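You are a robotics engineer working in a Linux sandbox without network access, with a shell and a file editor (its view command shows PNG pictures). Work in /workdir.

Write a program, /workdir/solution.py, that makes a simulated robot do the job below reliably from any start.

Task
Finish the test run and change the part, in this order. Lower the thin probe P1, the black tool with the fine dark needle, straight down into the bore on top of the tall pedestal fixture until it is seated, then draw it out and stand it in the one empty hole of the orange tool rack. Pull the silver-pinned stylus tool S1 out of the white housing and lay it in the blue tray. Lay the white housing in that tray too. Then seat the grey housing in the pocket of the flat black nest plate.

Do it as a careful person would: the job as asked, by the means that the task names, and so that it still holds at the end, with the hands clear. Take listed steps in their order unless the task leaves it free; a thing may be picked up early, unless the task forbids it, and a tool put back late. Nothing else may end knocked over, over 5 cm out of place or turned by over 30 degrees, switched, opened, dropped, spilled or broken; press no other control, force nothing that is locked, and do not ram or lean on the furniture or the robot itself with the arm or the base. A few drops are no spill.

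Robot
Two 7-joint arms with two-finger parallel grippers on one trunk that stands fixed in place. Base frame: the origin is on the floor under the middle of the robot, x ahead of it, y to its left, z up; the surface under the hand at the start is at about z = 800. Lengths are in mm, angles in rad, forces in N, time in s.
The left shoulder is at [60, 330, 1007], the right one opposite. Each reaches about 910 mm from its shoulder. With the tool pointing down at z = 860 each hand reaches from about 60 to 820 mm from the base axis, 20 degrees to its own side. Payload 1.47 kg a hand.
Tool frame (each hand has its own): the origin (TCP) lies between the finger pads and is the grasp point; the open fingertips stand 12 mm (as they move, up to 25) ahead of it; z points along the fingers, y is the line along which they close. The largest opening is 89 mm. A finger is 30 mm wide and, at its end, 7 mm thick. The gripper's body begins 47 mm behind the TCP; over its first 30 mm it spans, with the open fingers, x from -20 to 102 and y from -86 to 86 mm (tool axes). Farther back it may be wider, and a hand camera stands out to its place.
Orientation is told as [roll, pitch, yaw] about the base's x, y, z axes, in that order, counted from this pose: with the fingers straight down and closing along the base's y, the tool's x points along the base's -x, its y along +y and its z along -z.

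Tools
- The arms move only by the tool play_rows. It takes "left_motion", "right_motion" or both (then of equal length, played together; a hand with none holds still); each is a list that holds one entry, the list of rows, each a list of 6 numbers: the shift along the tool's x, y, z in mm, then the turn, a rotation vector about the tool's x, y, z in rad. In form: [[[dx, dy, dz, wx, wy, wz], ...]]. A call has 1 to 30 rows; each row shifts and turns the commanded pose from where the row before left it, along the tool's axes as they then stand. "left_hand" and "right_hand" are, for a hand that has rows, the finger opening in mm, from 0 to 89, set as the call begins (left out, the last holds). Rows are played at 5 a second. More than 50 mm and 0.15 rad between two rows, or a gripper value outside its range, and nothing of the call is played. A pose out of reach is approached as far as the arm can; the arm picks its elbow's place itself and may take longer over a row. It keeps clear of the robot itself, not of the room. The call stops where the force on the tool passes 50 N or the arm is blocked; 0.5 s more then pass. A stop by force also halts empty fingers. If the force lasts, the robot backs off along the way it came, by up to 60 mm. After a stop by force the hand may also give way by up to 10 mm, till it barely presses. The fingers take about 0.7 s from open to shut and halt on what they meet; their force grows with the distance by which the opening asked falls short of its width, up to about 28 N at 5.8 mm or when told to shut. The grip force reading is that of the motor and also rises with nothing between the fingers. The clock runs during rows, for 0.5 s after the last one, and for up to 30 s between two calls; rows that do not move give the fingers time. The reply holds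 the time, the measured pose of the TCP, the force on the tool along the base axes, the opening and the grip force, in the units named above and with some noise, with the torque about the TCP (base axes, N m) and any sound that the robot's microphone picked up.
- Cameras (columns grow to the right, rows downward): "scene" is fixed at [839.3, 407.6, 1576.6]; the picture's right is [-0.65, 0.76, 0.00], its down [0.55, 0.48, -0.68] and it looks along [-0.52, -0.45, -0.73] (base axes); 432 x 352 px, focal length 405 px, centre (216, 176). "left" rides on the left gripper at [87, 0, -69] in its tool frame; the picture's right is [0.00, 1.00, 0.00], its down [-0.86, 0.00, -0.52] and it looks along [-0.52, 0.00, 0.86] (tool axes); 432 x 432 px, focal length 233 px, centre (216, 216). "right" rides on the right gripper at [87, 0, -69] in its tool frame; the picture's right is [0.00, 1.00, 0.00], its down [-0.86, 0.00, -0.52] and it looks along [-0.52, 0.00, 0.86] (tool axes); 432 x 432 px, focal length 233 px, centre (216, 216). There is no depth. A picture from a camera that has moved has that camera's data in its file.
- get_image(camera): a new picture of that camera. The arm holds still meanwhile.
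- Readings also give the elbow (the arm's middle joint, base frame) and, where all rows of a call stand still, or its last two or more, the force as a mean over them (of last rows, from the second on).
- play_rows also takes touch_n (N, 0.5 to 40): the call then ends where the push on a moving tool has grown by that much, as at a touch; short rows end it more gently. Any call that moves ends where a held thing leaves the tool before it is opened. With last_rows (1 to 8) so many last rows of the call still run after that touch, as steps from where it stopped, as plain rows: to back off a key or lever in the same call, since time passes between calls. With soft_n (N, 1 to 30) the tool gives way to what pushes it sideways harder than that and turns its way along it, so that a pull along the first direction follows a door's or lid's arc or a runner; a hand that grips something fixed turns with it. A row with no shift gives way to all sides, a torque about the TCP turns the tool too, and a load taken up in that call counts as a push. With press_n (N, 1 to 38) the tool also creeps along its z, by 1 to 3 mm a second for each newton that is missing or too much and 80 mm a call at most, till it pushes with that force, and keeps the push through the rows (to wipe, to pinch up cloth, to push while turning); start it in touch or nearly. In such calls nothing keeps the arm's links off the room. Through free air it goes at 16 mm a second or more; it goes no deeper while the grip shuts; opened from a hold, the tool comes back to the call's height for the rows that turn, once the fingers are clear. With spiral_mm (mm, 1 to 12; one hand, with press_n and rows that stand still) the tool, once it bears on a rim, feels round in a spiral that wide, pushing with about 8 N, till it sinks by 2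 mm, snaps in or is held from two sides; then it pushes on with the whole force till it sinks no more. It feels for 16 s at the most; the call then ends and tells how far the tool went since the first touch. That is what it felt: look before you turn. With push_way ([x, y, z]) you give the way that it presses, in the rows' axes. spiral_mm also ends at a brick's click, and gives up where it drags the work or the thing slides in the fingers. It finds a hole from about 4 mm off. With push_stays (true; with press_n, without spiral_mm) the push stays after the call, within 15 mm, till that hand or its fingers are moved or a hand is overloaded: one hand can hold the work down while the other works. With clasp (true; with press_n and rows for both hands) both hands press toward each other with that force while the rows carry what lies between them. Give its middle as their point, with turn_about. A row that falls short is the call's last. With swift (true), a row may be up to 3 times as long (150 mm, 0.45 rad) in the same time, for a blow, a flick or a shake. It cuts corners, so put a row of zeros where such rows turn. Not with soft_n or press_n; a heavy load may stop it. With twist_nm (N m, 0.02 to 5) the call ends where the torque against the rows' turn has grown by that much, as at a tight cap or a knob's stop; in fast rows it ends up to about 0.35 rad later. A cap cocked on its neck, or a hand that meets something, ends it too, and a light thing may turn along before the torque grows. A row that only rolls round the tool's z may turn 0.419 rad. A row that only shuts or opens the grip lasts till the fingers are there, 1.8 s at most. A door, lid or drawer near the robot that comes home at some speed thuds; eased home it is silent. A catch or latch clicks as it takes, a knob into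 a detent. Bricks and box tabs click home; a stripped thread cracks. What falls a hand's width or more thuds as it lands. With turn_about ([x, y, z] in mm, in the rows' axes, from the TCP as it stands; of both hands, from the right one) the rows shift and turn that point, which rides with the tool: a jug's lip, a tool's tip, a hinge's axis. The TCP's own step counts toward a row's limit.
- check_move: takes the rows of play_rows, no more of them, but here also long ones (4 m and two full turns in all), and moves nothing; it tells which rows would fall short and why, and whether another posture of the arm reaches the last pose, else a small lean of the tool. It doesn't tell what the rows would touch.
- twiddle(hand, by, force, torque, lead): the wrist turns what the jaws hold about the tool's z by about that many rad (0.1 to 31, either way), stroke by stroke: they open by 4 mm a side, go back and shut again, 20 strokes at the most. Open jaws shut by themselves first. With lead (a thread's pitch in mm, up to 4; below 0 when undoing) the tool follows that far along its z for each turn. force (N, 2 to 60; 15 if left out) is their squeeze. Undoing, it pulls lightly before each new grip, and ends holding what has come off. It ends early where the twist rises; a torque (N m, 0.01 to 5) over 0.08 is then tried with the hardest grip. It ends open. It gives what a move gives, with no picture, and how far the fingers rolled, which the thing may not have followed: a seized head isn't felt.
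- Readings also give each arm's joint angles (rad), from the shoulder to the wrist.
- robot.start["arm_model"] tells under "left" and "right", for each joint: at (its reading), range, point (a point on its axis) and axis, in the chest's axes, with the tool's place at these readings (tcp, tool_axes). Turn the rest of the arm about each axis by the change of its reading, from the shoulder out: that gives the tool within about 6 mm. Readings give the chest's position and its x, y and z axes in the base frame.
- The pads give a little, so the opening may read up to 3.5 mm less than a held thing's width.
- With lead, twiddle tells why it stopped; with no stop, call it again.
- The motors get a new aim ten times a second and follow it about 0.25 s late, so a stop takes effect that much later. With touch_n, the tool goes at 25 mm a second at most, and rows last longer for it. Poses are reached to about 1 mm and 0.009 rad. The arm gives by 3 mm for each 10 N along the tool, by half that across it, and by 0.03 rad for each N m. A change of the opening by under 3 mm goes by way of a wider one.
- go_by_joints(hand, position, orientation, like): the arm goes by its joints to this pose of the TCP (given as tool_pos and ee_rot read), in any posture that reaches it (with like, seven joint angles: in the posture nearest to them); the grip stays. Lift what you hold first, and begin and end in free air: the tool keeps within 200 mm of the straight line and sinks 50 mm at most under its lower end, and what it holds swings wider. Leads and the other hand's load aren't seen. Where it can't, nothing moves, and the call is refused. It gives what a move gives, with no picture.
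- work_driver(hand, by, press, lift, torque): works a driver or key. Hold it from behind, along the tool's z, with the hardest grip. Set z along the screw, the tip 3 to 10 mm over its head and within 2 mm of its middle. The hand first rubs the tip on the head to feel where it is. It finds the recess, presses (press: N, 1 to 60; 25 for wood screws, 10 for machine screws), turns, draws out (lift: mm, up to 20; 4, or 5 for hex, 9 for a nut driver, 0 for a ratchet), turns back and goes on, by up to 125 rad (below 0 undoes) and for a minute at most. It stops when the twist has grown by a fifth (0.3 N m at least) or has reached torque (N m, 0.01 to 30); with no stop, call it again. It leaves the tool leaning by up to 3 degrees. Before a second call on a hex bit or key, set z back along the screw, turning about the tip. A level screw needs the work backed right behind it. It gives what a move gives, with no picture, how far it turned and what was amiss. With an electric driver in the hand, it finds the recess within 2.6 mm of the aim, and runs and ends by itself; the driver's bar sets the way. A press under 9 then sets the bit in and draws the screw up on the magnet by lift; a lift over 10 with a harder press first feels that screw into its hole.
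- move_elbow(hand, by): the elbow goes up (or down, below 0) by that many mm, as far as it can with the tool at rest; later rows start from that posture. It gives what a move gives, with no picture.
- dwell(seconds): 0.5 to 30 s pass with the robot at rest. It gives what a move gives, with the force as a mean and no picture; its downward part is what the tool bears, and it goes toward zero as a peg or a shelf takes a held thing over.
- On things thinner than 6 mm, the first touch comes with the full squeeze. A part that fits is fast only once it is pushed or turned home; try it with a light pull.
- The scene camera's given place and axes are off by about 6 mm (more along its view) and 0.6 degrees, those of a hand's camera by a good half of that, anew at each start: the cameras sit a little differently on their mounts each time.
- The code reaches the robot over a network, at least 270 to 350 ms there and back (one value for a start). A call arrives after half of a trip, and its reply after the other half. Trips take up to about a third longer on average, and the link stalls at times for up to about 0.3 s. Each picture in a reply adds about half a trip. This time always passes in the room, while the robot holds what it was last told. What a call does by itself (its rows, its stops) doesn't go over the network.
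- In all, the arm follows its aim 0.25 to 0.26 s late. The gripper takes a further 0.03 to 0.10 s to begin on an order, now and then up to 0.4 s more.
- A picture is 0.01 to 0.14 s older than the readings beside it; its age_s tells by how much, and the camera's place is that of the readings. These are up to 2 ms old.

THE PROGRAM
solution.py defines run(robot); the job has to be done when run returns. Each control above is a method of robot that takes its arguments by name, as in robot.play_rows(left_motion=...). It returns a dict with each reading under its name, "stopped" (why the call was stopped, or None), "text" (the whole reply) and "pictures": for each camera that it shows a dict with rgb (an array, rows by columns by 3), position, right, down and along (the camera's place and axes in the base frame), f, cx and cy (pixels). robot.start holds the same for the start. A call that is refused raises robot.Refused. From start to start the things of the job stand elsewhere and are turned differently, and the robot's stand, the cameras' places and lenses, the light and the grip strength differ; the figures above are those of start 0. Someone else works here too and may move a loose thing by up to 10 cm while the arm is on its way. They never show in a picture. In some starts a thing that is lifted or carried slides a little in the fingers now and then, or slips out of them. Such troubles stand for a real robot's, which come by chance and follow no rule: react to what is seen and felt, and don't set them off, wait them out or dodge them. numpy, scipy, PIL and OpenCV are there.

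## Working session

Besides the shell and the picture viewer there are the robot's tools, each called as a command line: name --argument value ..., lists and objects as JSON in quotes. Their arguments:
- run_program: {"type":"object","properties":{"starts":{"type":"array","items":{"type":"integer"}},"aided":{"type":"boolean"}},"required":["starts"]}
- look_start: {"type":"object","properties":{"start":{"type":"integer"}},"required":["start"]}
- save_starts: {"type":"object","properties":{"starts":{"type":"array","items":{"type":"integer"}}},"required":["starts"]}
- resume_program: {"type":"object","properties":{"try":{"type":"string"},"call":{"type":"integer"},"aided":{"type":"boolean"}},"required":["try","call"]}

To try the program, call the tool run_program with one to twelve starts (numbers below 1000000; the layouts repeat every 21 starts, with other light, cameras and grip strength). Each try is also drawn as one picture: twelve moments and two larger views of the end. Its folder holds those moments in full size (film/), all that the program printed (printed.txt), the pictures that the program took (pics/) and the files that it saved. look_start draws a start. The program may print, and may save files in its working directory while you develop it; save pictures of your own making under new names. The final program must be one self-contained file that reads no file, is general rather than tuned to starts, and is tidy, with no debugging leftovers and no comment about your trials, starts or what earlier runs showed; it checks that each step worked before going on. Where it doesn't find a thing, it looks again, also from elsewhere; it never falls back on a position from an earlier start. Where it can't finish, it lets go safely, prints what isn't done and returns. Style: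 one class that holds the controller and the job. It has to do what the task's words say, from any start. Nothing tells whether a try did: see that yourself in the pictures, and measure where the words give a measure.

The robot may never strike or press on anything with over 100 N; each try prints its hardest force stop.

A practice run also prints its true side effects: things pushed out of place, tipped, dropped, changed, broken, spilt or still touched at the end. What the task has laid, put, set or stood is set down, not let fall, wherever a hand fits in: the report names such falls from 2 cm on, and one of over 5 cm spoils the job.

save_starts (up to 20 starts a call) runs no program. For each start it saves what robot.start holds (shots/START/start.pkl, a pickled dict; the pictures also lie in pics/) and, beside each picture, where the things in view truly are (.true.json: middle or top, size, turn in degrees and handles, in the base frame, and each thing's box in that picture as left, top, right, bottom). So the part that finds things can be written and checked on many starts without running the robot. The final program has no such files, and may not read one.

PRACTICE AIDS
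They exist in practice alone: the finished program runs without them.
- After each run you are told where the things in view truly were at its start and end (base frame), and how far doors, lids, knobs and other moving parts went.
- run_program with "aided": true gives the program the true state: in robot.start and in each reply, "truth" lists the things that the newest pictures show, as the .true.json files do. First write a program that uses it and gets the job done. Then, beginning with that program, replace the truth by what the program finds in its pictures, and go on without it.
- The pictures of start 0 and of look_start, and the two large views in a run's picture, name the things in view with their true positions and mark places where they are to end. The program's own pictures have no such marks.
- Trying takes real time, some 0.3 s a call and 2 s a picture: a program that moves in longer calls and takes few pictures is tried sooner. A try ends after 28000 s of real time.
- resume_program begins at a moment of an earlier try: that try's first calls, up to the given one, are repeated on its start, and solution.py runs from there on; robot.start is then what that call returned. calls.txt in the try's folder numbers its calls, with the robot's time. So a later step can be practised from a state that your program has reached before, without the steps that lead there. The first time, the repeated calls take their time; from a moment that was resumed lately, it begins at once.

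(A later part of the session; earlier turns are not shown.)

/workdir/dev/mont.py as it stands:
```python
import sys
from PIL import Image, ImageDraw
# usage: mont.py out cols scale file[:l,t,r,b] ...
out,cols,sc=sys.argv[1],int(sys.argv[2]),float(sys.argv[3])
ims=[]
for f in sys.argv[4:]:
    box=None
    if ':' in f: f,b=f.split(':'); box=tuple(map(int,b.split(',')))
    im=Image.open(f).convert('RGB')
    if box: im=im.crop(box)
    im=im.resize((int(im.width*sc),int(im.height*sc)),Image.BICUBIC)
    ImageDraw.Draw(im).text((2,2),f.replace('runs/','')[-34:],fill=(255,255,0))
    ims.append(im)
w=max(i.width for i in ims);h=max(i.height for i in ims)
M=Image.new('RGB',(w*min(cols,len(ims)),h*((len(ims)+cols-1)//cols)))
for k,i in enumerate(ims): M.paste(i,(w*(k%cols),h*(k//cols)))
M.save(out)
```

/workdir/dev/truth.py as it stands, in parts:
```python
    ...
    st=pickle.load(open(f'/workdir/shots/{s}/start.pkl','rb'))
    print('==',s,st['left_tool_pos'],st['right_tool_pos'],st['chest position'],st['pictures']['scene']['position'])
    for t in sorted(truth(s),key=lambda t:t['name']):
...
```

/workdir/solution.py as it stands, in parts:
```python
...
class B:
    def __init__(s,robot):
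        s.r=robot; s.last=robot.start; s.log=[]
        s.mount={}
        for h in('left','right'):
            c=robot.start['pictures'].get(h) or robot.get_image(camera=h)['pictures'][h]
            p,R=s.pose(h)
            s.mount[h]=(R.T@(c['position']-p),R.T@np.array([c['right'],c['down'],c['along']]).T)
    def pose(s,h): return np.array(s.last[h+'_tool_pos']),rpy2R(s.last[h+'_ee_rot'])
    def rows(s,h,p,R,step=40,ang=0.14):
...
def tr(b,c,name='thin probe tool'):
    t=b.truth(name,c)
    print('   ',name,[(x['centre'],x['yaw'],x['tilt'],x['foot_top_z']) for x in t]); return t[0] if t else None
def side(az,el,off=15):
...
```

run_program --starts '[2]' --aided true

```text
start 2: the program ran to its end; ended at 98 s after 70 calls; force stops 0; side effects: none; picture: runs/010_start2/film.png
truly, at the start (base frame, mm): thin probe tool middle [647.0, 67.0, 810.0], turned -164.0 degrees; pedestal fixture bore top [697.0, 141.0, 850.0], turned -90.0 degrees; left tool rack hole top [450.0, 304.0, 804.0], turned -90.0 degrees; stylus tool middle [739.0, -44.0, 843.0], turned -84.0 degrees; blue parts tray top [450.0, -130.0, 803.0], turned -90.0 degrees; reader housing middle [734.0, -28.0, 814.0], turned -90.0 degrees; reader housing middle [254.0, 164.0, 807.0], turned 134.0 degrees; nest plate pocket top [734.0, -28.0, 807.0], turned -90.0 degrees; stylus tool middle [450.0, 196.0, 838.0], turned -90.0 degrees; thick probe tool middle [450.0, 249.0, 837.0], turned -90.0 degrees; tool rack middle [450.0, 250.0, 820.0], turned -90.0 degrees; parts tray middle [450.0, -130.0, 807.0], turned -90.0 degrees; pedestal fixture middle [697.0, 141.0, 841.0], turned -90.0 degrees
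truly, at the end (base frame, mm): thin probe tool middle [647.0, 67.0, 810.0], turned -164.0 degrees; pedestal fixture bore top [697.0, 141.0, 850.0], turned -90.0 degrees; left tool rack hole top [450.0, 304.0, 804.0], turned -90.0 degrees; stylus tool middle [451.0, -171.0, 814.0], turned 180.0 degrees; blue parts tray top [450.0, -128.0, 803.0], turned -90.0 degrees; reader housing middle [451.0, -93.0, 811.0], turned -90.0 degrees; reader housing middle [735.0, -28.0, 814.0], turned 90.0 degrees; nest plate pocket top [735.0, -27.0, 807.0], turned -90.0 degrees; nest plate middle [735.0, -27.0, 805.0], turned -90.0 degrees; pedestal fixture middle [697.0, 141.0, 841.0], turned -90.0 degrees; thick probe tool middle [450.0, 249.0, 837.0], turned -90.0 degrees; parts tray middle [450.0, -128.0, 807.0], turned -90.0 degrees; stylus tool middle [450.0, 196.0, 838.0], turned -90.0 degrees; tool rack middle [450.0, 250.0, 820.0], turned -90.0 degrees; key tool middle [750.0, 344.0, 850.0], turned -90.0 degrees; rotary fixture middle [750.0, 334.0, 820.0], turned -90.0 degrees
04] F [-0.1, -0.7, 0.1] w 78.0 0.0
right t50.1 err [-0.5  1.2 -2.9] rot [ 0.     0.005 -0.004] F [-0.2, -1.0, 0.4] w 78.0 0.0
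right grip 0 t52.5 61.8 28.0 [0.3, -0.4, 2.3] None
right t54.5 err [-0.4 -0.2 -0.8] rot [ 0.002 -0.001  0.004] F [0.7, 0.2, -0.2] w 61.8 28.4
right t55.8 err [ 0.9 -0.7  0.5] rot [-0.004  0.003 -0.004] F [0.3, -0.6, -1.6] w 61.8 27.7
right go t59.2 err [-1.2  1.1 -1.3] [-0.003 -0.004  0.003] q [ 0.55 -0.08  0.04  2.39 -0.19  0.66  0.73]
right t60.6 err [ 0.7 -0.8  0.1] rot [0.007 0.    0.002] F [0.5, -0.1, -0.6] w 61.8 27.5
STOP stopped in row 13 (right hand): the force on the tool changed by as much as was asked; the commanded pose now lies on the row's line, as far along as the tool got
right t64.1 err [0.4 0.9 4.5] rot [-0.002 -0.001  0.001] F [-0.8, -0.4, 0.4] w 61.8 28.3
right grip 68 t65.3 67.6 0.2 [-0.3, 0.7, 0.0] None
right t66.9 err [ 0.6 -0.3 -1. ] rot [ 0.    -0.001  0.002] F [0.9, -0.2, -0.1] w 67.6 0.1
right go t71.0 err [0.1 0.2 0.9] [-0.003 -0.005 -0.005] q [ 0.85  0.16  0.39  2.12 -0.25  0.7   0.64]
right go t73.1 err [ 0.6 -0.3 -0.5] [0.005 0.002 0.005] q [ 0.85  0.16  0.39  2.13 -0.24  0.68  0.62]
right t75.3 err [-0.8  0.2 -0.9] rot [-0.007  0.003 -0.004] F [0.7, -0.2, -0.5] w 79.4 0.1
right t77.5 err [-0.3  0.1  0. ] rot [ 0.005  0.002 -0.004] F [-0.1, 0.1, 0.6] w 79.4 0.0
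right grip 0 t79.5 61.9 27.7 [0.1, -0.4, 0.4] None
right t81.6 err [-1.6 -0.6 -0.2] rot [-0.002 -0.     0.001] F [-0.1, -0.1, -0.3] w 61.9 27.8
right go t85.5 err [-0.3 -3.5  1.1] [ 0.002  0.    -0.003] q [ 0.44  0.89  0.01  0.87 -0.1   1.19  0.48]
right t86.8 err [-0.8  2.3  0.7] rot [ 0.002 -0.004 -0.003] F [0.0, -0.2, 1.2] w 61.9 28.1
right t89.2 err [ 1.7  0.6 -1.1] rot [0.002 0.001 0.006] F [-0.1, -0.3, -0.8] w 61.9 28.6
right t90.3 err [ 0.2 -0.2 -1.1] rot [ 0.002  0.001 -0.003] F [-0.5, -0.3, 0.7] w 61.9 27.7
STOP stopped in row 8 (right hand): the force on the tool changed by as much as was asked; the commanded pose now lies on the row's line, as far along as the tool got
right t93.5 err [0.9 0.5 7.2] rot [ 0.002 -0.004 -0.001] F [-0.4, -0.2, 1.5] w 61.9 28.0
    reader housing [([451.0, -93.0, 811.0], -90.0, 0, [804.0, 818.0]), ([736.0, -28.0, 816.0], 90.0, 5, [807.0, 825.0])]
right grip 75 t95.2 74.2 0.0 [0.3, -0.2, -0.8] None
right t96.5 err [-0.9 -1.  -0.1] rot [-0.002  0.001 -0.   ] F [0.0, -0.6, 0.3] w 74.2 0.0
    reader housing [([451.0, -93.0, 811.0], -90.0, 0, [804.0, 818.0]), ([735.0, -28.0, 814.0], 90.0, 0, [807.0, 821.0])]
```

```bash
cd /workdir; d=runs/010_start2; head -27 $d/printed.txt | cut -c1-130; python3 dev/mont.py dev/v.png 4 1 $d/x_{s0,s2,s3,w0,w3,g1,g2,g4}.png
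```

```text
left go t2.6 err [-1.7  1.8 -0.4] [-0.001  0.002 -0.   ] q [ 0.55 -0.81 -0.49  2.22 -0.35  1.66 -2.27]
right go t5.8 err [ 0.7 -0.1 -1.2] [-0.002  0.004  0.004] q [ 1.06  0.54 -0.78  1.94 -0.93 -0.07 -1.78]
right t8.2 err [0.  0.5 1.5] rot [ 0.003 -0.003  0.001] F [-0.4, -0.5, -0.7] w 56.0 0.0
right t11.1 err [-0.9 -0.2  1.1] rot [ 0.003 -0.001 -0.005] F [0.1, 0.2, 0.8] w 56.0 0.1
right t12.1 err [-0.2  0.1 -0.5] rot [-0.003  0.004  0.004] F [0.6, -0.2, 0.1] w 56.0 0.1
right grip 0 t13.8 39.2 28.1 [-0.3, 0.1, -0.3] None
    stylus tool [([739.0, -44.0, 843.0], -84.0, 0, [809.0, 878.0]), ([450.0, 196.0, 838.0], -90.0, 0, [804.0, 873.0])]
right t17.1 err [ 0.2 -0.7 -0.9] rot [-0.003 -0.004 -0.003] F [-0.5, 0.1, -1.0] w 39.2 28.0
right t20.1 err [-0.3  1.3 -0.2] rot [-0.003 -0.004 -0.004] F [0.1, -1.4, -0.7] w 39.2 28.0
    stylus tool [([739.0, -43.0, 870.0], -84.0, 1, [835.0, 904.0]), ([450.0, 196.0, 838.0], -90.0, 0, [804.0, 873.0])]
    reader housing [([735.0, -28.0, 814.0], -90.0, 0, [807.0, 821.0]), ([254.0, 164.0, 807.0], 134.0, 0, [800.0, 814.0])]
right t22.9 err [ 1.4 -0.6  0.6] rot [0.004 0.002 0.005] F [-0.9, 0.2, -0.8] w 39.2 27.9
right go t28.2 err [-0.9 -0.4  1. ] [-0.003  0.003  0.003] q [-0.09 -0.15  0.22  2.42  0.6   0.9  -1.83]
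right t30.6 err [-0.1  0.6  0.4] rot [ 0.004 -0.002 -0.004] F [0.3, 0.2, -0.6] w 39.2 27.8
STOP stopped in row 12 (right hand): the force on the tool changed by as much as was asked; the commanded pose now lies on the row
right t34.0 err [ 0.5 -0.8  1.9] rot [-0.001  0.004 -0.004] F [-0.4, -0.1, 0.4] w 39.2 27.6
    stylus tool [([451.0, -170.0, 812.0], 180.0, 80, [796.0, 828.0]), ([450.0, 196.0, 838.0], -90.0, 0, [804.0, 873.0])]
STOP stopped in row 4 (right hand): the force on the tool changed by as much as was asked; the commanded pose now lies on the row'
right t36.1 err [ 0.2 -0.3  7.9] rot [-0.001  0.002  0.005] F [0.1, -0.4, 0.7] w 39.2 27.6
    stylus tool [([450.0, -169.0, 812.0], 180.0, 80, [796.0, 828.0]), ([450.0, 196.0, 838.0], -90.0, 0, [804.0, 873.0])]
right grip 45 t37.8 45.2 0.1 [-0.5, -0.2, 0.2] None
right t39.3 err [0.  0.5 1. ] rot [-0.003 -0.     0.002] F [0.4, 0.6, 0.0] w 45.2 0.0
    stylus tool [([451.0, -171.0, 814.0], 180.0, 90, [804.0, 825.0]), ([450.0, 196.0, 838.0], -90.0, 0, [804.0, 873.0])]
right go t43.9 err [ 0.1 -1.9  0.2] [ 0.002 -0.004 -0.005] q [ 0.44  0.9   0.    0.95 -0.11  1.1   0.49]
right t46.9 err [ 0.4 -1.   1.3] rot [-0.     0.003  0.004] F [-0.1, -0.7, 0.1] w 78.0 0.0
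right t50.1 err [-0.5  1.2 -2.9] rot [ 0.     0.005 -0.004] F [-0.2, -1.0, 0.4] w 78.0 0.0
right grip 0 t52.5 61.8 28.0 [0.3, -0.4, 2.3] None
```

View /workdir/dev/v.png

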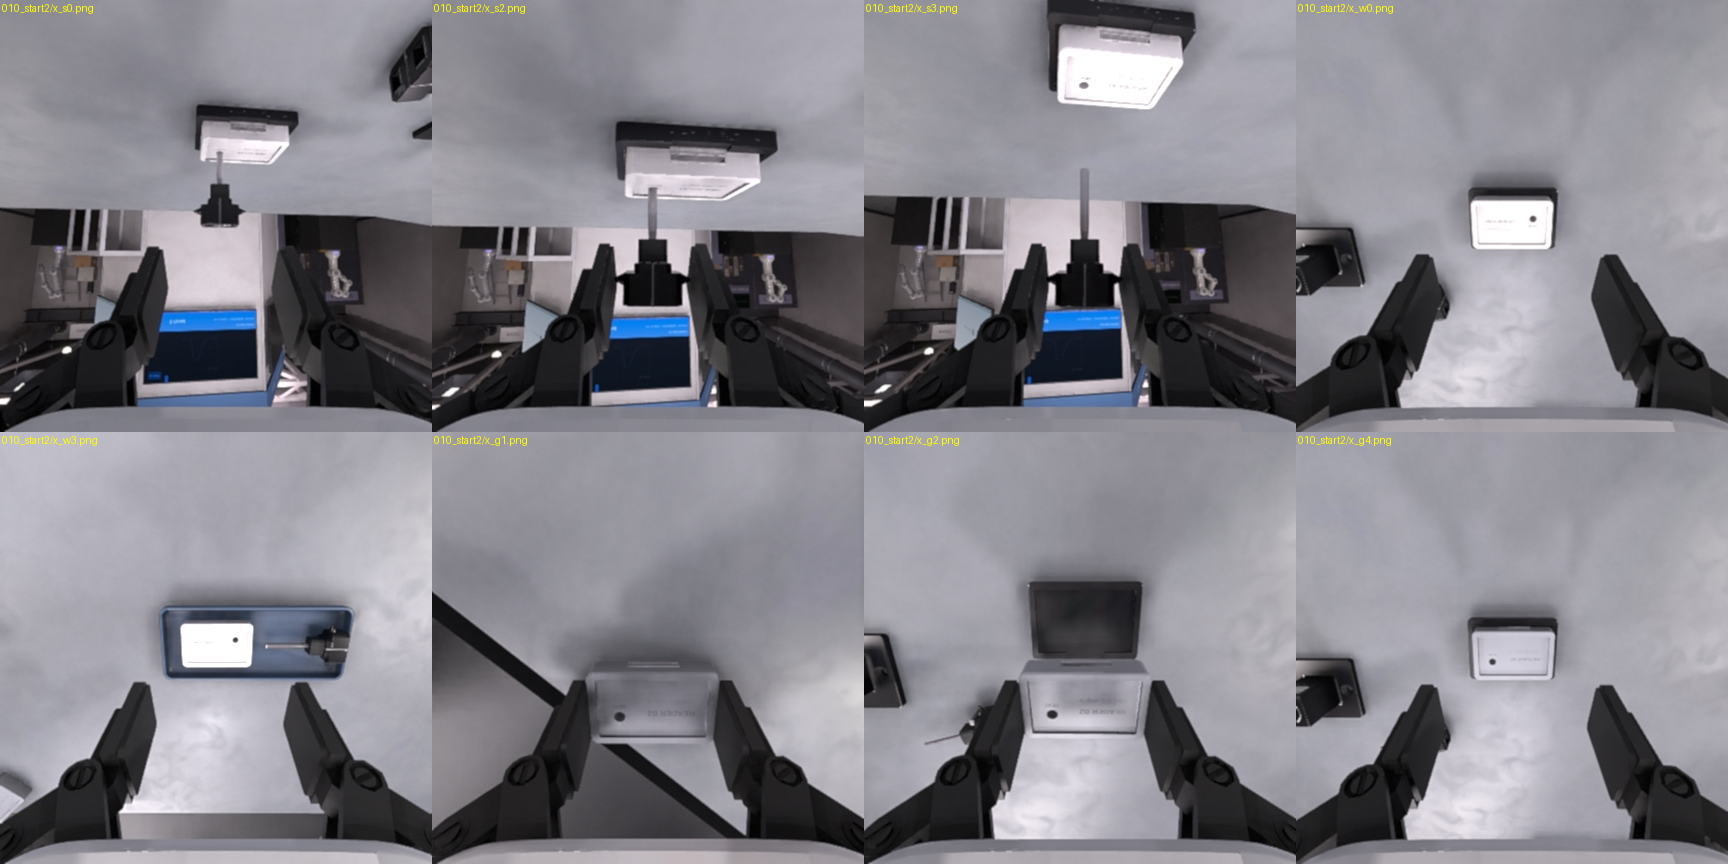

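```bash
cd /workdir; cat > dev/a1.py <<'E'
import numpy as np, pickle
from scipy.spatial.transform import Rotation

TABLE = 800.0
UP = np.array([0.0, 0.0, 1.0])
def shift(x=0.0, y=0.0, z=0.0):
    pose = np.eye(4); pose[:3, 3] = x, y, z
    return pose
def turn(axis, degrees):
    pose = np.eye(4); pose[:3, :3] = Rotation.from_euler(axis, degrees, degrees=True).as_matrix()
    return pose
def apply(pose, points): return np.asarray(points, float) @ pose[:3, :3].T + pose[:3, 3]
inv = np.linalg.inv
MOUNT = shift(86.7, 0, -69.1) @ turn('y', -31.1) @ turn('z', 90)
def heading(v): return np.degrees(np.arctan2(v[1], v[0]))

class Job:
    def __init__(self, robot):
        self.robot = robot; self.state = dict(robot.start); self.log = []
        self.bias = {h: np.zeros(3) for h in ('left', 'right')}
        self.shoulder = {h: np.add(robot.start['arm_model'][h]['point'][0], robot.start['chest position']) for h in self.bias}
        self.track = None; self.rel = None; self.seen = {}
    def tool(self, hand):
        pose = shift(*(self.state[hand + '_tool_pos'] - self.bias[hand]))
        return pose @ turn('xyz', np.degrees(self.state[hand + '_ee_rot'])) @ turn('y', 180)
    def reach(self, hand, pose):
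        v = apply(pose, (0, 0, -247)) - self.shoulder[hand]; along = v @ pose[:3, 2]
        return np.hypot(np.sqrt(v @ v - along ** 2) - 76, along)
    @staticmethod
    def between(a, b, long_way=False, step=45.0):
        def split(pose):
            axis = np.cross(-UP, pose[:3, 2]); s = np.linalg.norm(axis)
            swing = axis * np.arctan2(s, -pose[2, 2]) / max(s, 1e-9)
            return swing, np.radians(heading(Rotation.from_rotvec(-swing).apply(-pose[:3, 0])))
        (s0, t0), (s1, t1) = split(a), split(b)
        dt = (t1 - t0 + np.pi) % (2 * np.pi) - np.pi
        if long_way: dt -= np.copysign(2 * np.pi, dt)
        d = b[:3, 3] - a[:3, 3]
        n = int(max(np.linalg.norm(d) / step, (abs(dt) + np.linalg.norm(s1 - s0)) / 0.145)) + 1
        out = []
        for f in np.linspace(0, 1, n + 1)[1:]:
            pose = shift(*(a[:3, 3] + f * d)); pose[:3, :3] = Rotation.from_rotvec(s0 + f * (s1 - s0)).as_matrix()
            out.append(pose @ turn('z', np.degrees(t0 + f * dt)) @ turn('y', 180))
        return out
    def rows(self, hand, poses):
        steps = [inv(a) @ b for a, b in zip([self.tool(hand)] + poses, poses)]
        return [np.r_[s[:3, 3], Rotation.from_matrix(s[:3, :3]).as_rotvec()].tolist() for s in steps]
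    def play(self, hand, rows, opening=None, **options):
        if opening is not None: options[hand + '_hand'] = opening
        for i in range(0, len(rows), 30):
            self.state.update(self.robot.play_rows(**{hand + '_motion': [rows[i:i + 30]]}, **options))
            self.watch()
            if self.state['stopped']:
                print('  stop', self.state['time'], self.state['stopped'][:90]); return False
        return True
    def watch(self):
        s = self.state
        extra = [l for l in s['text'].split('\n') if not l.startswith(('left', 'right', 'time', 'chest', 'stopped'))]
        if extra: print('  text', s['time'], extra)
        if self.track:
            hand, name = self.track; T = self.tool(hand)
            c = [t for t in s['truth'] if t['name'] == name]
            if c:
                t = min(c, key=lambda t: np.linalg.norm(t['centre'] - T[:3, 3]))
                rel = apply(inv(T), t['centre'])
                if self.rel is None or np.linalg.norm(rel - self.rel) > 1.9:
                    print('  in hand', s['time'], name, rel.round(1), 'w', s[hand + '_width'], t['centre'], t['yaw'], t['tilt'], 'tcp', T[:3, 3].round())
                    if self.rel is not None and np.linalg.norm(rel - self.rel) > 30: self.track = None; raise RuntimeError('lost')
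                    self.rel = rel
    def line(self, hand, goal, step=40.0, still=0, **options):
        return self.play(hand, self.rows(hand, self.between(self.tool(hand), goal, step=step)) + [[0.0] * 6] * still, **options)
    def raised(self, hand, pose, level):
        pose = shift(z=max(0, level - pose[2, 3])) @ pose
        while self.reach(hand, pose) > 635:
            d = (self.shoulder[hand] - pose[:3, 3])[:2]; pose = shift(*(5 * d / np.linalg.norm(d))) @ pose
        return pose
    def travel(self, hand, goal, opening=None, level=960):
        start = self.tool(hand); a, b = self.raised(hand, start, level), self.raised(hand, goal, level)
        for long_way in (False, True):
            poses = self.between(start, a) + self.between(a, b, long_way) + self.between(b, goal)
            k = len(poses) // 30 + 1
            text = self.robot.check_move(**{hand + '_motion': [self.rows(hand, poses[::-k][::-1])]})['text']
            if text.startswith('every'):
                return self.play(hand, self.rows(hand, poses) + [[0.0] * 6] * 2, opening)
            print('  check', hand, long_way, goal[:3, 3].round(), round(self.reach(hand, goal)), text[text.find('('):][:150])
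        return False
    def grip(self, hand, opening):
        self.play(hand, [[0.0] * 6], opening); return self.state[hand + '_width']
    def look(self, hand, tag):
        r = self.robot.get_image(camera=hand); k = r['pictures'][hand]; self.state['truth'] = r['truth']
        if hand != 'scene':
            cam = shift(*k['position']); cam[:3, :3] = np.array([k['right'], k['down'], k['along']]).T
            self.bias[hand] = self.state[hand + '_tool_pos'] - (cam @ inv(MOUNT))[:3, 3]
        self.log.append((tag, hand, {**self.state, **r}))
        for t in r['truth']:
            if 'centre' in t and t['name'] not in ('stylus tool', 'memory card') and not self.track:
                key = t['name'] + (str(t['foot_top_z'][0] < 802) if 'hous' in t['name'] else '')
                if key in self.seen and np.linalg.norm(np.subtract(t['centre'], self.seen[key][0])) > 5 and 'False' not in key and t['centre'][2]<845:
                    print('  moved', self.state['time'], tag, key, self.seen[key], t['centre'], t['yaw'])
                self.seen[key] = (t['centre'], t['yaw'])
    def aim(self, hand, target, distance, lean, swing, roll, up=0.0, side=0.0):
        azimuth = heading(target - self.shoulder[hand])
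        camera = (shift(*target) @ turn('z', azimuth + swing) @ turn('y', 180 - lean) @ turn('z', swing + roll - 90)
                  @ shift(z=-distance) @ turn('x', -up) @ turn('y', side))
        return camera @ inv(MOUNT)
    def park(self, hand):
        s = 1 if hand == 'left' else -1
        self.travel(hand, shift(340, s * 430, 1080) @ turn('z', 180) @ turn('y', 180))
    def true(self, name, pick=lambda t: True):
        for cam in (None, 'scene'):
            if cam: self.look(cam, 'scene')
            c = [t for t in self.state['truth'] if t['name'] == name and pick(t)]
            if c: return np.array(c[0].get('centre', c[0].get('top'))), c[0]['yaw']
        raise RuntimeError('not seen ' + name)
    def hover(self, hand, f, back, opening, tag):
        for i in range(3):
            T = f()
            if not self.travel(hand, back(T), opening): raise RuntimeError('unreachable ' + tag)
            self.look(hand, tag)
            if np.linalg.norm((f() - T)[:3, 3]) < 4: return f()
    def take(self, hand, T, name, tag):
        self.line(hand, T @ shift(z=-22), 15, touch_n=6); self.line(hand, T, 4, touch_n=4); self.line(hand, T)
        print(tag, 'grip', self.grip(hand, 0), self.state['time']); self.look(hand, tag); self.track = (hand, name); self.rel = None; self.watch()
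    def probe(self):
        def f():
            c, yaw = self.true('thin probe tool')
            return shift(*c) @ turn('z', yaw - 90) @ turn('y', 90) @ turn('z', 180) @ shift(z=-23) @ inv(G)
        G = shift(-6, 0, 15.5) @ turn('y', 90)
        T = self.hover('right', f, lambda T: shift(z=55) @ T, 58, 'probe_hover')
        self.take('right', T, 'thin probe tool', 'probe_grip')
        self.line('right', shift(z=50) @ T)
        H = shift(530, -30, 975) @ turn('z', -50) @ turn('y', 90) @ turn('z', 180)
        self.travel('right', H @ inv(G)); self.look('right', 'probe_held')
        c, _ = self.true('thin probe tool'); H[:3, 3] = c - 23 * H[:3, 2]
        F = shift(z=16) @ turn('y', 12) @ turn('z', 90)
        T = H @ inv(F)
        self.travel('left', T @ shift(z=-90), 34); self.line('left', T @ shift(z=-30)); self.line('left', T, 5, touch_n=4); self.line('left', T)
        print('handover', self.grip('left', 0)); self.track = ('left', 'thin probe tool'); self.rel = None
        self.grip('right', 60); self.line('right', shift(z=60) @ self.tool('right'), still=2); self.look('right', 'after_handover')
        F[:3, 3] = apply(inv(self.tool('left')), self.true('thin probe tool')[0]) - 23 * F[:3, 2]
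        self.park('right')
        for name, top, yaw, azim, roll in (('pedestal fixture bore', 32, 15, 95, 90), ('left tool rack hole', 36, 135, 45, -90)):
            f = lambda: shift(*(self.true(name)[0] + UP * (top + 55))) @ turn('z', yaw + 90) @ turn('y', 180) @ turn('z', 180) @ inv(F)
            T = self.hover('left', f, lambda T: shift(z=22) @ T, None, 'hover_' + name[:4])
            p = self.true(name)[0] + UP * (top + 20); sw = azim - heading(p - self.shoulder['right'])
            if self.travel('right', self.aim('right', p, 185, 48, sw, roll - sw, 15), 0): self.look('right', 'side_' + name[:4])
            for z in (8, 3, 2): self.line('left', shift(z=z) @ T, 5)
            self.line('left', shift(z=-6) @ T, 1, touch_n=4) and self.line('left', shift(z=-28) @ T, 3, touch_n=5) and self.line('left', shift(z=-40) @ T, 1, touch_n=4)
            print('inserted', name, (self.tool('left') - T)[:3, 3].round(1)); self.look('right', 'in_' + name[:4])
            if top == 32: self.line('left', shift(z=22) @ T, 5)
            else:
                self.track = None; self.grip('left', 30); self.line('left', shift(z=40) @ T, 15, still=2); self.look('left', 'racked')
            self.park('right')
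    def stylus(self):
        def f():
            c, yaw = self.true('stylus tool', lambda t: t['centre'][2] > 841)
            return shift(*c) @ turn('z', yaw + 90) @ turn('y', 180) @ shift(z=-26) @ inv(G)
        G = shift(-3, 0, 14) @ turn('y', 50)
        self.travel('right', self.aim('right', self.true('nest plate pocket')[0], 200, 10, 0, 0, 15)); self.look('right', 'stylus_top')
        T = self.hover('right', f, lambda T: T @ shift(z=-45), 58, 'stylus_hover')
        self.take('right', T, 'stylus tool', 'stylus_grip')
        self.line('right', shift(z=20) @ T, 3)
        def f():
            c, yaw = self.true('blue parts tray')
            return shift(*c) @ turn('z', yaw + 180) @ shift(-62, 0, 12) @ turn('y', 105) @ turn('z', 180) @ inv(G)
        T = self.hover('right', f, lambda T: shift(z=70) @ T, None, 'stylus_tray')
        self.line('right', shift(z=20) @ T, 20); self.line('right', T, 1.5, touch_n=4); self.track = None
        self.grip('right', 46); self.line('right', shift(z=100) @ T, still=2); self.look('right', 'stylus_laid')
    def housing(self, white):
        G = turn('y', -12) @ shift(4, 0, 27) @ turn('x', 180) @ turn('z', 90)
        def f():
            c, yaw = self.true('reader housing', lambda t: (t['foot_top_z'][0] > 805) if white else t['foot_top_z'][0] < 802)
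            o = [shift(*(c - 7 * UP)) @ turn('z', yaw + k) @ inv(G) for k in (0, 180)]
            return min(o, key=lambda T: abs(self.reach('right', T) - 450))
        tag = 'white' if white else 'grey'
        self.travel('right', self.aim('right', (f() @ G)[:3, 3], 220, 10, 0, 0, 15)); self.look('right', tag + '_top')
        T = self.hover('right', f, lambda T: shift(z=60) @ T, 80, tag + '_hover')
        self.take('right', T, 'reader housing', tag + '_grip')
        self.line('right', shift(z=12) @ T, 4)
        def f():
            c, yaw = self.true('blue parts tray' if white else 'nest plate pocket')
            o = [shift(*c) @ turn('z', yaw) @ shift(-35 * white) @ turn('z', k) @ inv(G) for k in (0, 180)]
            return min(o, key=lambda T: self.reach('right', T))
        T = self.hover('right', f, lambda T: shift(-35, 0, 45) @ T, None, tag + '_over')
        self.line('right', shift(z=10) @ T, 20); self.line('right', shift(z=6) @ T, still=1); self.look('right', tag + '_low')
        self.line('right', shift(z=-4) @ T, 1, touch_n=4); self.track = None
        self.grip('right', 69); self.line('right', shift(z=70) @ T, still=2); self.look('right', tag + '_laid')
    def run(self):
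        for hand, s in (('left', 1), ('right', -1)):
            self.travel(hand, shift(470, s * 170, 1130) @ turn('y', 195)); self.look(hand, 'near')
        for hand, s in (('left', 1), ('right', -1)):
            self.travel(hand, shift(520, s * 170, 1110) @ turn('z', 180) @ turn('y', 211)); self.look(hand, 'far')
        self.park('right')
        for hand in ('left', 'right'):
            for v in ((190, 15, 0, 0, 10, 0), (180, 40, 30, 100, 0, 0), (250, 35, 0, 50, 28, 25), (170, 50, 0, 0, 0, 0), (250, 35, 0, -50, 28, -25), (180, 40, -30, -100, 0, 0)):
                ring = self.true('pedestal fixture bore')[0] + 32 * UP
                if self.travel(hand, self.aim(hand, ring, *v)): self.look(hand, 'calib')
            if hand == 'left': self.park(hand)
        for step in (self.probe, self.stylus, lambda: self.housing(True), lambda: self.housing(False)):
            try: step()
            except RuntimeError as e:
                print('FAIL', e); self.track = None
                for h in ('left', 'right'): self.grip(h, 80)
                self.look('scene', 'fail'); self.look('right', 'fail')
            if self.tool('left')[1, 3] < 400: self.park('left')
        self.park('right')

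def run(robot):
    job = Job(robot)
    try: job.run()
    finally: pickle.dump(job.log, open('log.pkl', 'wb'))
E
cp dev/a1.py solution.py; cd dev; python3 - <<'E'
from a1 import *
np.set_printoptions(suppress=True,precision=2)
class R: start=pickle.load(open('../shots/0/start.pkl','rb'))
j=Job(R)
print(MOUNT)
G = shift(-6, 0, 15.5) @ turn('y', 90)
print(shift(597,17,810) @ turn('z', -164 - 90) @ turn('y', 90) @ turn('z', 180) @ shift(z=-23) @ inv(G))
F = shift(z=16) @ turn('y', 12) @ turn('z', 90)
print(shift(530, -30, 975) @ turn('z', -50) @ turn('y', 90) @ turn('z', 180)@inv(F))
print(shift(647,91,937) @ turn('z', 15 + 90) @ turn('y', 180) @ turn('z', 180) @ inv(F))
p=np.array([697,141,882.])
for v in ((190, 15, 0, 0, 10, 0), (180, 40, 30, 100, 0, 0), (250, 35, 0, 50, 28, 25), (170, 50, 0, 0, 0, 0), (250, 35, 0, -50, 28, -25), (180, 40, -30, -100, 0, 0)):
    T=j.aim('right',p,*v);print(T[:3,3],T[:3,0],T[:3,2],j.reach('right',T))
sw=95-heading(p-j.shoulder['right']);T=j.aim('right', p, 185, 48, sw, 90 - sw, 15);print(T,j.reach('right',T))
G = turn('y', -12) @ shift(4, 0, 27) @ turn('x', 180) @ turn('z', 90);print(shift(684,-78,807)@turn('z',90)@inv(G))
G = shift(-3, 0, 14) @ turn('y', 50);print(shift(400,-180,803) @ turn('z', -90 + 180) @ shift(-62, 0, 12) @ turn('y', 105) @ turn('z', 180) @ inv(G))
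E
```

```text
[[  0.    -0.86  -0.52  86.7 ]
 [  1.     0.     0.     0.  ]
 [  0.    -0.52   0.86 -69.1 ]
 [  0.     0.     0.     1.  ]]
[[ -0.28   0.96  -0.   601.69]
 [  0.96   0.28   0.     0.66]
 [  0.     0.    -1.   825.5 ]
 [  0.     0.     0.     1.  ]]
[[  0.88  -0.     0.47 522.49]
 [  0.47   0.    -0.88 -15.87]
 [  0.     1.     0.   975.  ]
 [  0.     0.     0.     1.  ]]
[[ -0.94  -0.26   0.2  643.79]
 [ -0.25   0.97   0.05  90.14]
 [ -0.21   0.    -0.98 952.65]
 [  0.     0.     0.     1.  ]]
[633.86  94.33 958.61] [0.65 0.48 0.59] [ 0.47  0.35 -0.81] 517.7364946189635
[657.99 125.37 956.18] [ 0.3  -0.95  0.04] [ 0.48  0.11 -0.87] 588.4019707051883
[537.55  62.57 985.31] [ 0.88 -0.11  0.46] [ 0.46 -0.03 -0.89] 499.41138518437594
[636.39  96.19 894.93] [0.12 0.09 0.99] [ 0.79  0.59 -0.15] 484.49662542355446
[575.26  11.56 985.31] [0.16 0.87 0.46] [ 0.1   0.45 -0.89] 499.41138518437594
[670.62 108.29 956.18] [-0.82  0.57  0.04] [ 0.25  0.43 -0.87] 588.4019707051883
[[  0.98   0.06   0.21 639.23]
 [ -0.12  -0.67   0.74  65.4 ]
 [  0.19  -0.74  -0.64 945.28]
 [  0.     0.     0.     1.  ]] 506.12327293218084
[[  0.98   0.     0.21 680.  ]
 [ -0.    -1.     0.   -78.  ]
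 [  0.21  -0.    -0.98 834.  ]
 [  0.     0.     0.     1.  ]]
[[   0.      1.      0.    400.  ]
 [   0.91   -0.      0.42 -245.2 ]
 [   0.42    0.     -0.91  828.96]
 [   0.      0.      0.      1.  ]]
```

```bash
cd /workdir; sed -i 's/(170, 50, 0, 0, 0, 0)/(180, 35, 0, 0, 5, 0)/' dev/a1.py; cp dev/a1.py solution.py
```

```text
(no output)
```

run_program --starts '[1,19]' --aided true

```text
start 1: the program crashed; ended at 39 s after 24 calls; force stops 0; side effects: none; picture: runs/011_start1/film.png
truly, at the start (base frame, mm): thin probe tool middle [647.0, 17.0, 810.0], turned -164.0 degrees; pedestal fixture bore top [697.0, 91.0, 850.0], turned -90.0 degrees; left tool rack hole top [450.0, 254.0, 804.0], turned -90.0 degrees; stylus tool middle [739.0, -94.0, 843.0], turned -84.0 degrees; blue parts tray top [450.0, -180.0, 803.0], turned -90.0 degrees; reader housing middle [734.0, -78.0, 814.0], turned -90.0 degrees; reader housing middle [350.0, 183.0, 807.0], turned -148.0 degrees; nest plate pocket top [734.0, -78.0, 807.0], turned -90.0 degrees; thick probe tool middle [450.0, 199.0, 837.0], turned -90.0 degrees; stylus tool middle [450.0, 146.0, 838.0], turned -90.0 degrees; tool rack middle [450.0, 200.0, 820.0], turned -90.0 degrees; parts tray middle [450.0, -180.0, 807.0], turned -90.0 degrees
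truly, at the end (base frame, mm): thin probe tool middle [647.0, 17.0, 810.0], turned -164.0 degrees; pedestal fixture bore top [697.0, 91.0, 850.0], turned -90.0 degrees; left tool rack hole top [450.0, 254.0, 804.0], turned -90.0 degrees; stylus tool middle [739.0, -94.0, 843.0], turned -84.0 degrees; blue parts tray top [450.0, -180.0, 803.0], turned -90.0 degrees; reader housing middle [734.0, -78.0, 814.0], turned -90.0 degrees; reader housing middle [350.0, 183.0, 807.0], turned -148.0 degrees; nest plate pocket top [734.0, -78.0, 807.0], turned -90.0 degrees; pedestal fixture middle [697.0, 91.0, 841.0], turned -90.0 degrees; key tool middle [750.0, 294.0, 850.0], turned -90.0 degrees; slotted core middle [750.0, 293.0, 829.0], turned to 0.0 degrees (shut 0.0, open 90.0); rotary fixture middle [750.0, 284.0, 820.0], turned -90.0 degrees; thick probe tool middle [450.0, 199.0, 837.0], turned -90.0 degrees; nest plate middle [734.0, -78.0, 805.0], turned -90.0 degrees; tool rack middle [450.0, 200.0, 820.0], turned -90.0 degrees; memory card middle [318.0, -590.0, 820.0], turned -90.0 degrees
truly, parts that move: slotted core turns from 0 (shut) to 90 (open) degrees: 0 at the start, 0 to 0 on the way, 0 at the end
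  check left False [ 520.  170. 1110.] 411 (row 7: joint 7 at its end (1 is at the shoulder); short by 4.0 mm and 0.279 rad; another posture of the arm reaches the last pose)
  check right False [ 520. -170. 1110.] 411 (row 7: joint 7 at its end (1 is at the shoulder); short by 4.0 mm and 0.262 rad; another posture of the arm reaches the last pose)
Traceback (most recent call last):
  File "solution.py", line 210, in run
    try: job.run()
         ~~~~~~~^^
  File "solution.py", line 197, in run
    if self.travel(hand, self.aim(hand, ring, *v)): self.look(hand, 'calib')
                                                    ~~~~~~~~~^^^^^^^^^^^^^^^
  File "solution.py", line 100, in look
    self.seen[key] = (t['centre'], t['yaw'])
                                   ~^^^^^^^
KeyError: 'yaw'

start 19: the program crashed; ended at 37 s after 23 calls; force stops 0; side effects: none; picture: runs/011_start19/film.png
truly, at the start (base frame, mm): thin probe tool middle [647.0, -33.0, 810.0], turned -164.0 degrees; pedestal fixture bore top [697.0, 41.0, 850.0], turned -90.0 degrees; left tool rack hole top [450.0, 204.0, 804.0], turned -90.0 degrees; stylus tool middle [739.0, -144.0, 843.0], turned -84.0 degrees; blue parts tray top [450.0, -230.0, 803.0], turned -90.0 degrees; reader housing middle [734.0, -128.0, 814.0], turned -90.0 degrees; reader housing middle [255.0, -213.0, 807.0], turned -158.0 degrees; nest plate pocket top [734.0, -128.0, 807.0], turned -90.0 degrees; stylus tool middle [450.0, 96.0, 838.0], turned -90.0 degrees; thick probe tool middle [450.0, 149.0, 837.0], turned -90.0 degrees; tool rack middle [450.0, 150.0, 820.0], turned -90.0 degrees; parts tray middle [450.0, -230.0, 807.0], turned -90.0 degrees; pedestal fixture middle [697.0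, 41.0, 841.0], turned -90.0 degrees; key tool middle [750.0, 244.0, 850.0], turned -90.0 degrees
truly, at the end (base frame, mm): thin probe tool middle [647.0, -33.0, 810.0], turned -164.0 degrees; pedestal fixture bore top [697.0, 41.0, 850.0], turned -90.0 degrees; left tool rack hole top [450.0, 204.0, 804.0], turned -90.0 degrees; stylus tool middle [739.0, -144.0, 843.0], turned -84.0 degrees; blue parts tray top [450.0, -230.0, 803.0], turned -90.0 degrees; reader housing middle [734.0, -128.0, 814.0], turned -90.0 degrees; reader housing middle [255.0, -213.0, 807.0], turned -158.0 degrees; nest plate pocket top [734.0, -128.0, 807.0], turned -90.0 degrees; pedestal fixture middle [697.0, 41.0, 841.0], turned -90.0 degrees; key tool middle [750.0, 244.0, 850.0], turned -90.0 degrees; slotted core middle [750.0, 243.0, 829.0], turned to 0.0 degrees (shut 0.0, open 90.0); rotary fixture middle [750.0, 234.0, 820.0], turned -90.0 degrees; thick probe tool middle [450.0, 149.0, 837.0], turned -90.0 degrees; nest plate middle [734.0, -128.0, 805.0], turned -90.0 degrees; tool rack middle [450.0, 150.0, 820.0], turned -90.0 degrees; memory card middle [318.0, -640.0, 820.0], turned -90.0 degrees
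truly, parts that move: slotted core turns from 0 (shut) to 90 (open) degrees: 0 at the start, 0 to 0 on the way, 0 at the end
  check left False [ 520.  170. 1110.] 411 (row 7: joint 7 at its end (1 is at the shoulder); short by 5.0 mm and 0.279 rad; another posture of the arm reaches the last pose)
Traceback (most recent call last):
  File "solution.py", line 210, in run
    try: job.run()
         ~~~~~~~^^
  File "solution.py", line 197, in run
    if self.travel(hand, self.aim(hand, ring, *v)): self.look(hand, 'calib')
                                                    ~~~~~~~~~^^^^^^^^^^^^^^^
  File "solution.py", line 100, in look
    self.seen[key] = (t['centre'], t['yaw'])
                                   ~^^^^^^^
KeyError: 'yaw'
```

```bash
cd /workdir; sed -i "s/if 'centre' in t and t\['name'\] not in/if 'centre' in t and 'yaw' in t and t['name'] not in/; s/            print('  check', hand/            if long_way or 'joint 7' not in text: print('  check', hand/" dev/a1.py; cat >> dev/a1.py <<'E'
import builtins
def print(*a): builtins.print(*a, file=open('out.txt', 'a'))
E
cp dev/a1.py solution.py
```

```text
(no output)
```

run_program --starts '[1,19]' --aided true

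```text
start 1: the program ran to its end; ended at 329 s after 183 calls; force stops 0; side effects: none; picture: runs/012_start1/film.png
truly, at the start (base frame, mm): thin probe tool middle [647.0, 17.0, 810.0], turned -164.0 degrees; pedestal fixture bore top [697.0, 91.0, 850.0], turned -90.0 degrees; left tool rack hole top [450.0, 254.0, 804.0], turned -90.0 degrees; stylus tool middle [739.0, -94.0, 843.0], turned -84.0 degrees; blue parts tray top [450.0, -180.0, 803.0], turned -90.0 degrees; reader housing middle [734.0, -78.0, 814.0], turned -90.0 degrees; reader housing middle [350.0, 183.0, 807.0], turned -148.0 degrees; nest plate pocket top [734.0, -78.0, 807.0], turned -90.0 degrees; thick probe tool middle [450.0, 199.0, 837.0], turned -90.0 degrees; stylus tool middle [450.0, 146.0, 838.0], turned -90.0 degrees; tool rack middle [450.0, 200.0, 820.0], turned -90.0 degrees; parts tray middle [450.0, -180.0, 807.0], turned -90.0 degrees
truly, at the end (base frame, mm): thin probe tool middle [451.0, 255.0, 837.0], turned -45.0 degrees; pedestal fixture bore top [699.0, 91.0, 850.0], turned -90.0 degrees; left tool rack hole top [451.0, 255.0, 804.0], turned -90.0 degrees; stylus tool middle [450.0, -224.0, 814.0], turned -180.0 degrees; blue parts tray top [450.0, -180.0, 803.0], turned -90.0 degrees; reader housing middle [448.0, -144.0, 811.0], turned -90.0 degrees; reader housing middle [733.0, -79.0, 815.0], turned 90.0 degrees; nest plate pocket top [734.0, -77.0, 807.0], turned -90.0 degrees; memory card middle [318.0, -590.0, 820.0], turned -90.0 degrees; memory card middle [290.0, -590.0, 820.0], turned -90.0 degrees; memory card middle [262.0, -590.0, 820.0], turned -90.0 degrees; card stand middle [290.0, -590.0, 807.0], turned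 -90.0 degrees; thick probe tool middle [451.0, 201.0, 837.0], turned -90.0 degrees; tool rack middle [451.0, 201.0, 820.0], turned -90.0 degrees; first block dowel pin middle [340.0, -700.0, 825.0], slid to 0.0 (shut 0.0, open 12.0); stylus tool middle [450.0, 147.0, 838.0], turned -90.0 degrees
truly, parts that move: slotted core turns from 0 (shut) to 90 (open) degrees: 0 at the start, 0 to 0 on the way, 0 at the end; first block dowel pin slides from 0 (shut) to 12 (open) mm: 0 at the start, 0 to 0 on the way, 0 at the end

start 19: the program ran to its end; ended at 291 s after 178 calls; force stops 0; side effects: none; picture: runs/012_start19/film.png
truly, at the start (base frame, mm): thin probe tool middle [647.0, -33.0, 810.0], turned -164.0 degrees; pedestal fixture bore top [697.0, 41.0, 850.0], turned -90.0 degrees; left tool rack hole top [450.0, 204.0, 804.0], turned -90.0 degrees; stylus tool middle [739.0, -144.0, 843.0], turned -84.0 degrees; blue parts tray top [450.0, -230.0, 803.0], turned -90.0 degrees; reader housing middle [734.0, -128.0, 814.0], turned -90.0 degrees; reader housing middle [255.0, -213.0, 807.0], turned -158.0 degrees; nest plate pocket top [734.0, -128.0, 807.0], turned -90.0 degrees; stylus tool middle [450.0, 96.0, 838.0], turned -90.0 degrees; thick probe tool middle [450.0, 149.0, 837.0], turned -90.0 degrees; tool rack middle [450.0, 150.0, 820.0], turned -90.0 degrees; parts tray middle [450.0, -230.0, 807.0], turned -90.0 degrees; pedestal fixture middle [697.0, 41.0, 841.0], turned -90.0 degrees; key tool middle [750.0, 244.0, 850.0], turned -90.0 degrees
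truly, at the end (base frame, mm): thin probe tool middle [451.0, 203.0, 837.0], turned -45.0 degrees; pedestal fixture bore top [697.0, 41.0, 850.0], turned -90.0 degrees; left tool rack hole top [451.0, 204.0, 804.0], turned -90.0 degrees; stylus tool middle [497.0, 216.0, 810.0], turned -157.0 degrees; blue parts tray top [450.0, -230.0, 803.0], turned -90.0 degrees; reader housing middle [448.0, -195.0, 811.0], turned -90.0 degrees; reader housing middle [737.0, -130.0, 817.0], turned -90.0 degrees; nest plate pocket top [734.0, -129.0, 807.0], turned -90.0 degrees; memory card middle [318.0, -640.0, 820.0], turned -90.0 degrees; memory card middle [290.0, -640.0, 820.0], turned -90.0 degrees; memory card middle [262.0, -640.0, 820.0], turned -90.0 degrees; card stand middle [290.0, -640.0, 807.0], turned -90.0 degrees; parts tray middle [450.0, -230.0, 807.0], turned -90.0 degrees; thick probe tool middle [450.0, 149.0, 837.0], turned -90.0 degrees; hex peg middle [460.0, 715.0, 834.0], turned -90.0 degrees; tool rack middle [450.0, 150.0, 820.0], turned -90.0 degrees
truly, parts that move: slotted core turns from 0 (shut) to 90 (open) degrees: 0 at the start, 0 to 0 on the way, 0 at the end; scale power key slides from 0 (shut) to 1 (open) mm: -0 at the start, -0 to -0 on the way, -0 at the end
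```

```bash
cd /workdir; tail -n 50 runs/012*/out.txt | cut -c1-220
```

```text
==> runs/012_start1/out.txt <==
probe_grip grip 41.0 105.1
  in hand 105.1 thin probe tool [17.4 -0.1 15.7] w 41.0 [646.0, 17.0, 810.0] -164.0 90 tcp [651.   0. 826.]
  in hand 113.1 thin probe tool [15.6 -0.7 15.5] w 41.0 [545.0, -46.0, 976.0] 40.0 90 tcp [534. -35. 992.]
handover 20.0
  in hand 126.6 thin probe tool [ 4.3  0.7 39.4] w 20.0 [545.0, -47.0, 977.0] 40.0 90 tcp [523. -14. 976.]
  in hand 141.7 thin probe tool [ 2.3 -0.5 39. ] w 20.0 [678.0, 66.0, 939.0] -139.0 19 tcp [668.  74. 976.]
  in hand 153.6 thin probe tool [ 2.6  1.4 38.1] w 20.0 [698.0, 93.0, 918.0] -165.0 0 tcp [693.  90. 956.]
  text 163.4 ['heard: click']
  stop 163.4 stopped in row 12 (left hand): the force on the tool changed by as much as was asked; the 
inserted pedestal fixture bore [  0.1  -1.3 -34.6]
  in hand 177.6 thin probe tool [ 3.  -1.1 38.1] w 20.0 [451.0, 257.0, 895.0] -45.0 0 tcp [454. 252. 933.]
  stop 199.4 stopped in row 12 (left hand): the force on the tool changed by as much as was asked; the 
inserted left tool rack hole [  1.4  -0.6 -35.6]
  moved 203.9 racked thin probe tool ([646.0, 17.0, 810.0], -164.0) [451.0, 255.0, 837.0] -45.0
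stylus_grip grip 39.2 235.2
  in hand 235.2 stylus tool [16.1  1.7 30.9] w 39.2 [739.0, -93.0, 843.0] -84.0 0 tcp [726. -96. 875.]
  in hand 244.5 stylus tool [16.5 -0.6 31.5] w 39.2 [449.0, -217.0, 878.0] 180.0 74 tcp [ 450. -245.  900.]
  stop 250.2 stopped in row 13 (right hand): the force on the tool changed by as much as was asked; the
white_grip grip 62.1 271.0
  in hand 271.0 reader housing [-2.  -0.8 20.3] w 62.1 [733.0, -77.0, 814.0] -91.0 0 tcp [731. -78. 834.]
  stop 284.3 stopped in row 8 (right hand): the force on the tool changed by as much as was asked; the 
grey_grip grip 61.7 305.9
  in hand 305.9 reader housing [-1.   0.3 21.7] w 61.7 [350.0, 183.0, 807.0] -148.0 0 tcp [352. 180. 828.]
  stop 320.5 stopped in row 5 (right hand): the force on the tool changed by as much as was asked; the 

==> runs/012_start19/out.txt <==
probe_grip grip 41.1 99.2
  in hand 99.2 thin probe tool [16.4 -0.3 16.7] w 41.1 [647.0, -33.0, 810.0] -164.0 90 tcp [652. -49. 827.]
  in hand 106.9 thin probe tool [18.8 -0.1 16.9] w 41.1 [547.0, -48.0, 973.0] 40.0 90 tcp [535. -34. 990.]
handover 20.0
  in hand 120.0 thin probe tool [ 4.   0.9 38.3] w 20.0 [547.0, -48.0, 974.0] 40.0 90 tcp [525. -16. 973.]
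  in hand 134.5 thin probe tool [ 4.8 -1.2 37.4] w 20.0 [677.0, 22.0, 938.0] -139.0 19 tcp [669.  32. 974.]
  stop 148.9 stopped in row 8 (left hand): the force on the tool changed by as much as was asked; the c
inserted pedestal fixture bore [-0.8 -0.1 -1.2]
  in hand 160.9 thin probe tool [ 5.  1. 37.] w 20.0 [450.0, 204.0, 898.0] -45.0 0 tcp [453. 203. 935.]
  stop 181.1 stopped in row 13 (left hand): the force on the tool changed by as much as was asked; the 
inserted left tool rack hole [  0.7  -1.2 -36.4]
  moved 185.2 racked thin probe tool ([647.0, -33.0, 810.0], -164.0) [451.0, 203.0, 837.0] -45.0
stylus_grip grip 39.2 214.5
  in hand 214.5 stylus tool [16.4 -0.3 30.6] w 39.2 [739.0, -144.0, 843.0] -84.0 0 tcp [ 726. -145.  875.]
  text 221.5 ['heard: thud, thud']
  in hand 221.5 stylus tool [323.1  39.7 185.5] w 0.0 [450.0, 96.0, 838.0] -90.0 0 tcp [ 548. -244.  960.]
FAIL lost
white_grip grip 61.9 242.0
  in hand 242.0 reader housing [ 0.8  0.5 20.7] w 61.9 [735.0, -129.0, 814.0] -90.0 0 tcp [ 730. -129.  834.]
  in hand 248.1 reader housing [ 0.2  0.1 22.5] w 61.9 [417.0, -194.0, 854.0] -90.0 3 tcp [ 412. -194.  876.]
  stop 253.8 stopped in row 6 (right hand): the force on the tool changed by as much as was asked; the 
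  check right False [ 182. -257.  916.] 104 (row 8: the arm would meet the robot's body; short by 19.0 mm and 0.035 rad; no clear posture reaches the last pose from here; it does with the tool t
  check right True [ 182. -257.  916.] 104 (row 16: joint 2, 7 at its end (1 is at the shoulder); short by 9.0 mm and 0.209 rad; no clear posture reaches the last pose from here; it does with t
grey_grip grip 61.8 270.1
  in hand 270.1 reader housing [ 0.8 -0.6 20.9] w 61.8 [256.0, -213.0, 807.0] -158.0 0 tcp [ 253. -208.  827.]
  stop 282.6 stopped in row 7 (right hand): the force on the tool changed by as much as was asked; the 
```

```bash
cd /workdir; awk '$2>210 && $2<226' runs/012_start19/calls.txt; python3 - <<'E'
s=open('dev/a1.py').read()
i=s.index("    def run(self):"); j=s.index("def run(robot):")
s=s[:i]+'''    def run(self):
        self.state.update(self.robot.dwell(seconds=0.5)); self.look('scene','s')
        G = shift(-3, 0, 14) @ turn('y', 50)
        goal = shift(450,-230,873) @ turn('z', 90) @ shift(-62, 0, 12) @ turn('y', 105) @ turn('z', 180) @ inv(G)
        hand='right'; start = self.tool(hand); a, b = self.raised(hand, start, 960), self.raised(hand, goal, 960)
        poses = self.between(start, a) + self.between(a, b) + self.between(b, goal)
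        for row in self.rows(hand,poses):
            self.play(hand,[row]); s=self.state
            print(s['time'],self.tool(hand)[:3,3].round(),s['right_width'],s['right_finger_force'],[(apply(inv(self.tool(hand)),t['centre']).round(),t['centre'],t['yaw'],t['tilt']) for t in s['truth'] if t['name']=='stylus tool' and t['centre'][2]!=838])
'''+s[j:]
s=s.replace("np.add(robot.start['arm_model'][h]['point'][0], robot.start['chest position'])","np.array([60,330 if h=='left' else -330,1007.])")
open('solution.py','w').write(s)
E
```

```text
122 211.8 s play_rows
123 212.8 s play_rows
124 214.5 s play_rows
125 214.8 s get_image
126 217.2 s play_rows
127 217.6 s check_move
128 221.5 s play_rows
129 222.9 s play_rows
130 224.6 s play_rows
131 224.9 s get_image
132 225.4 s get_image
133 225.9 s check_move
```

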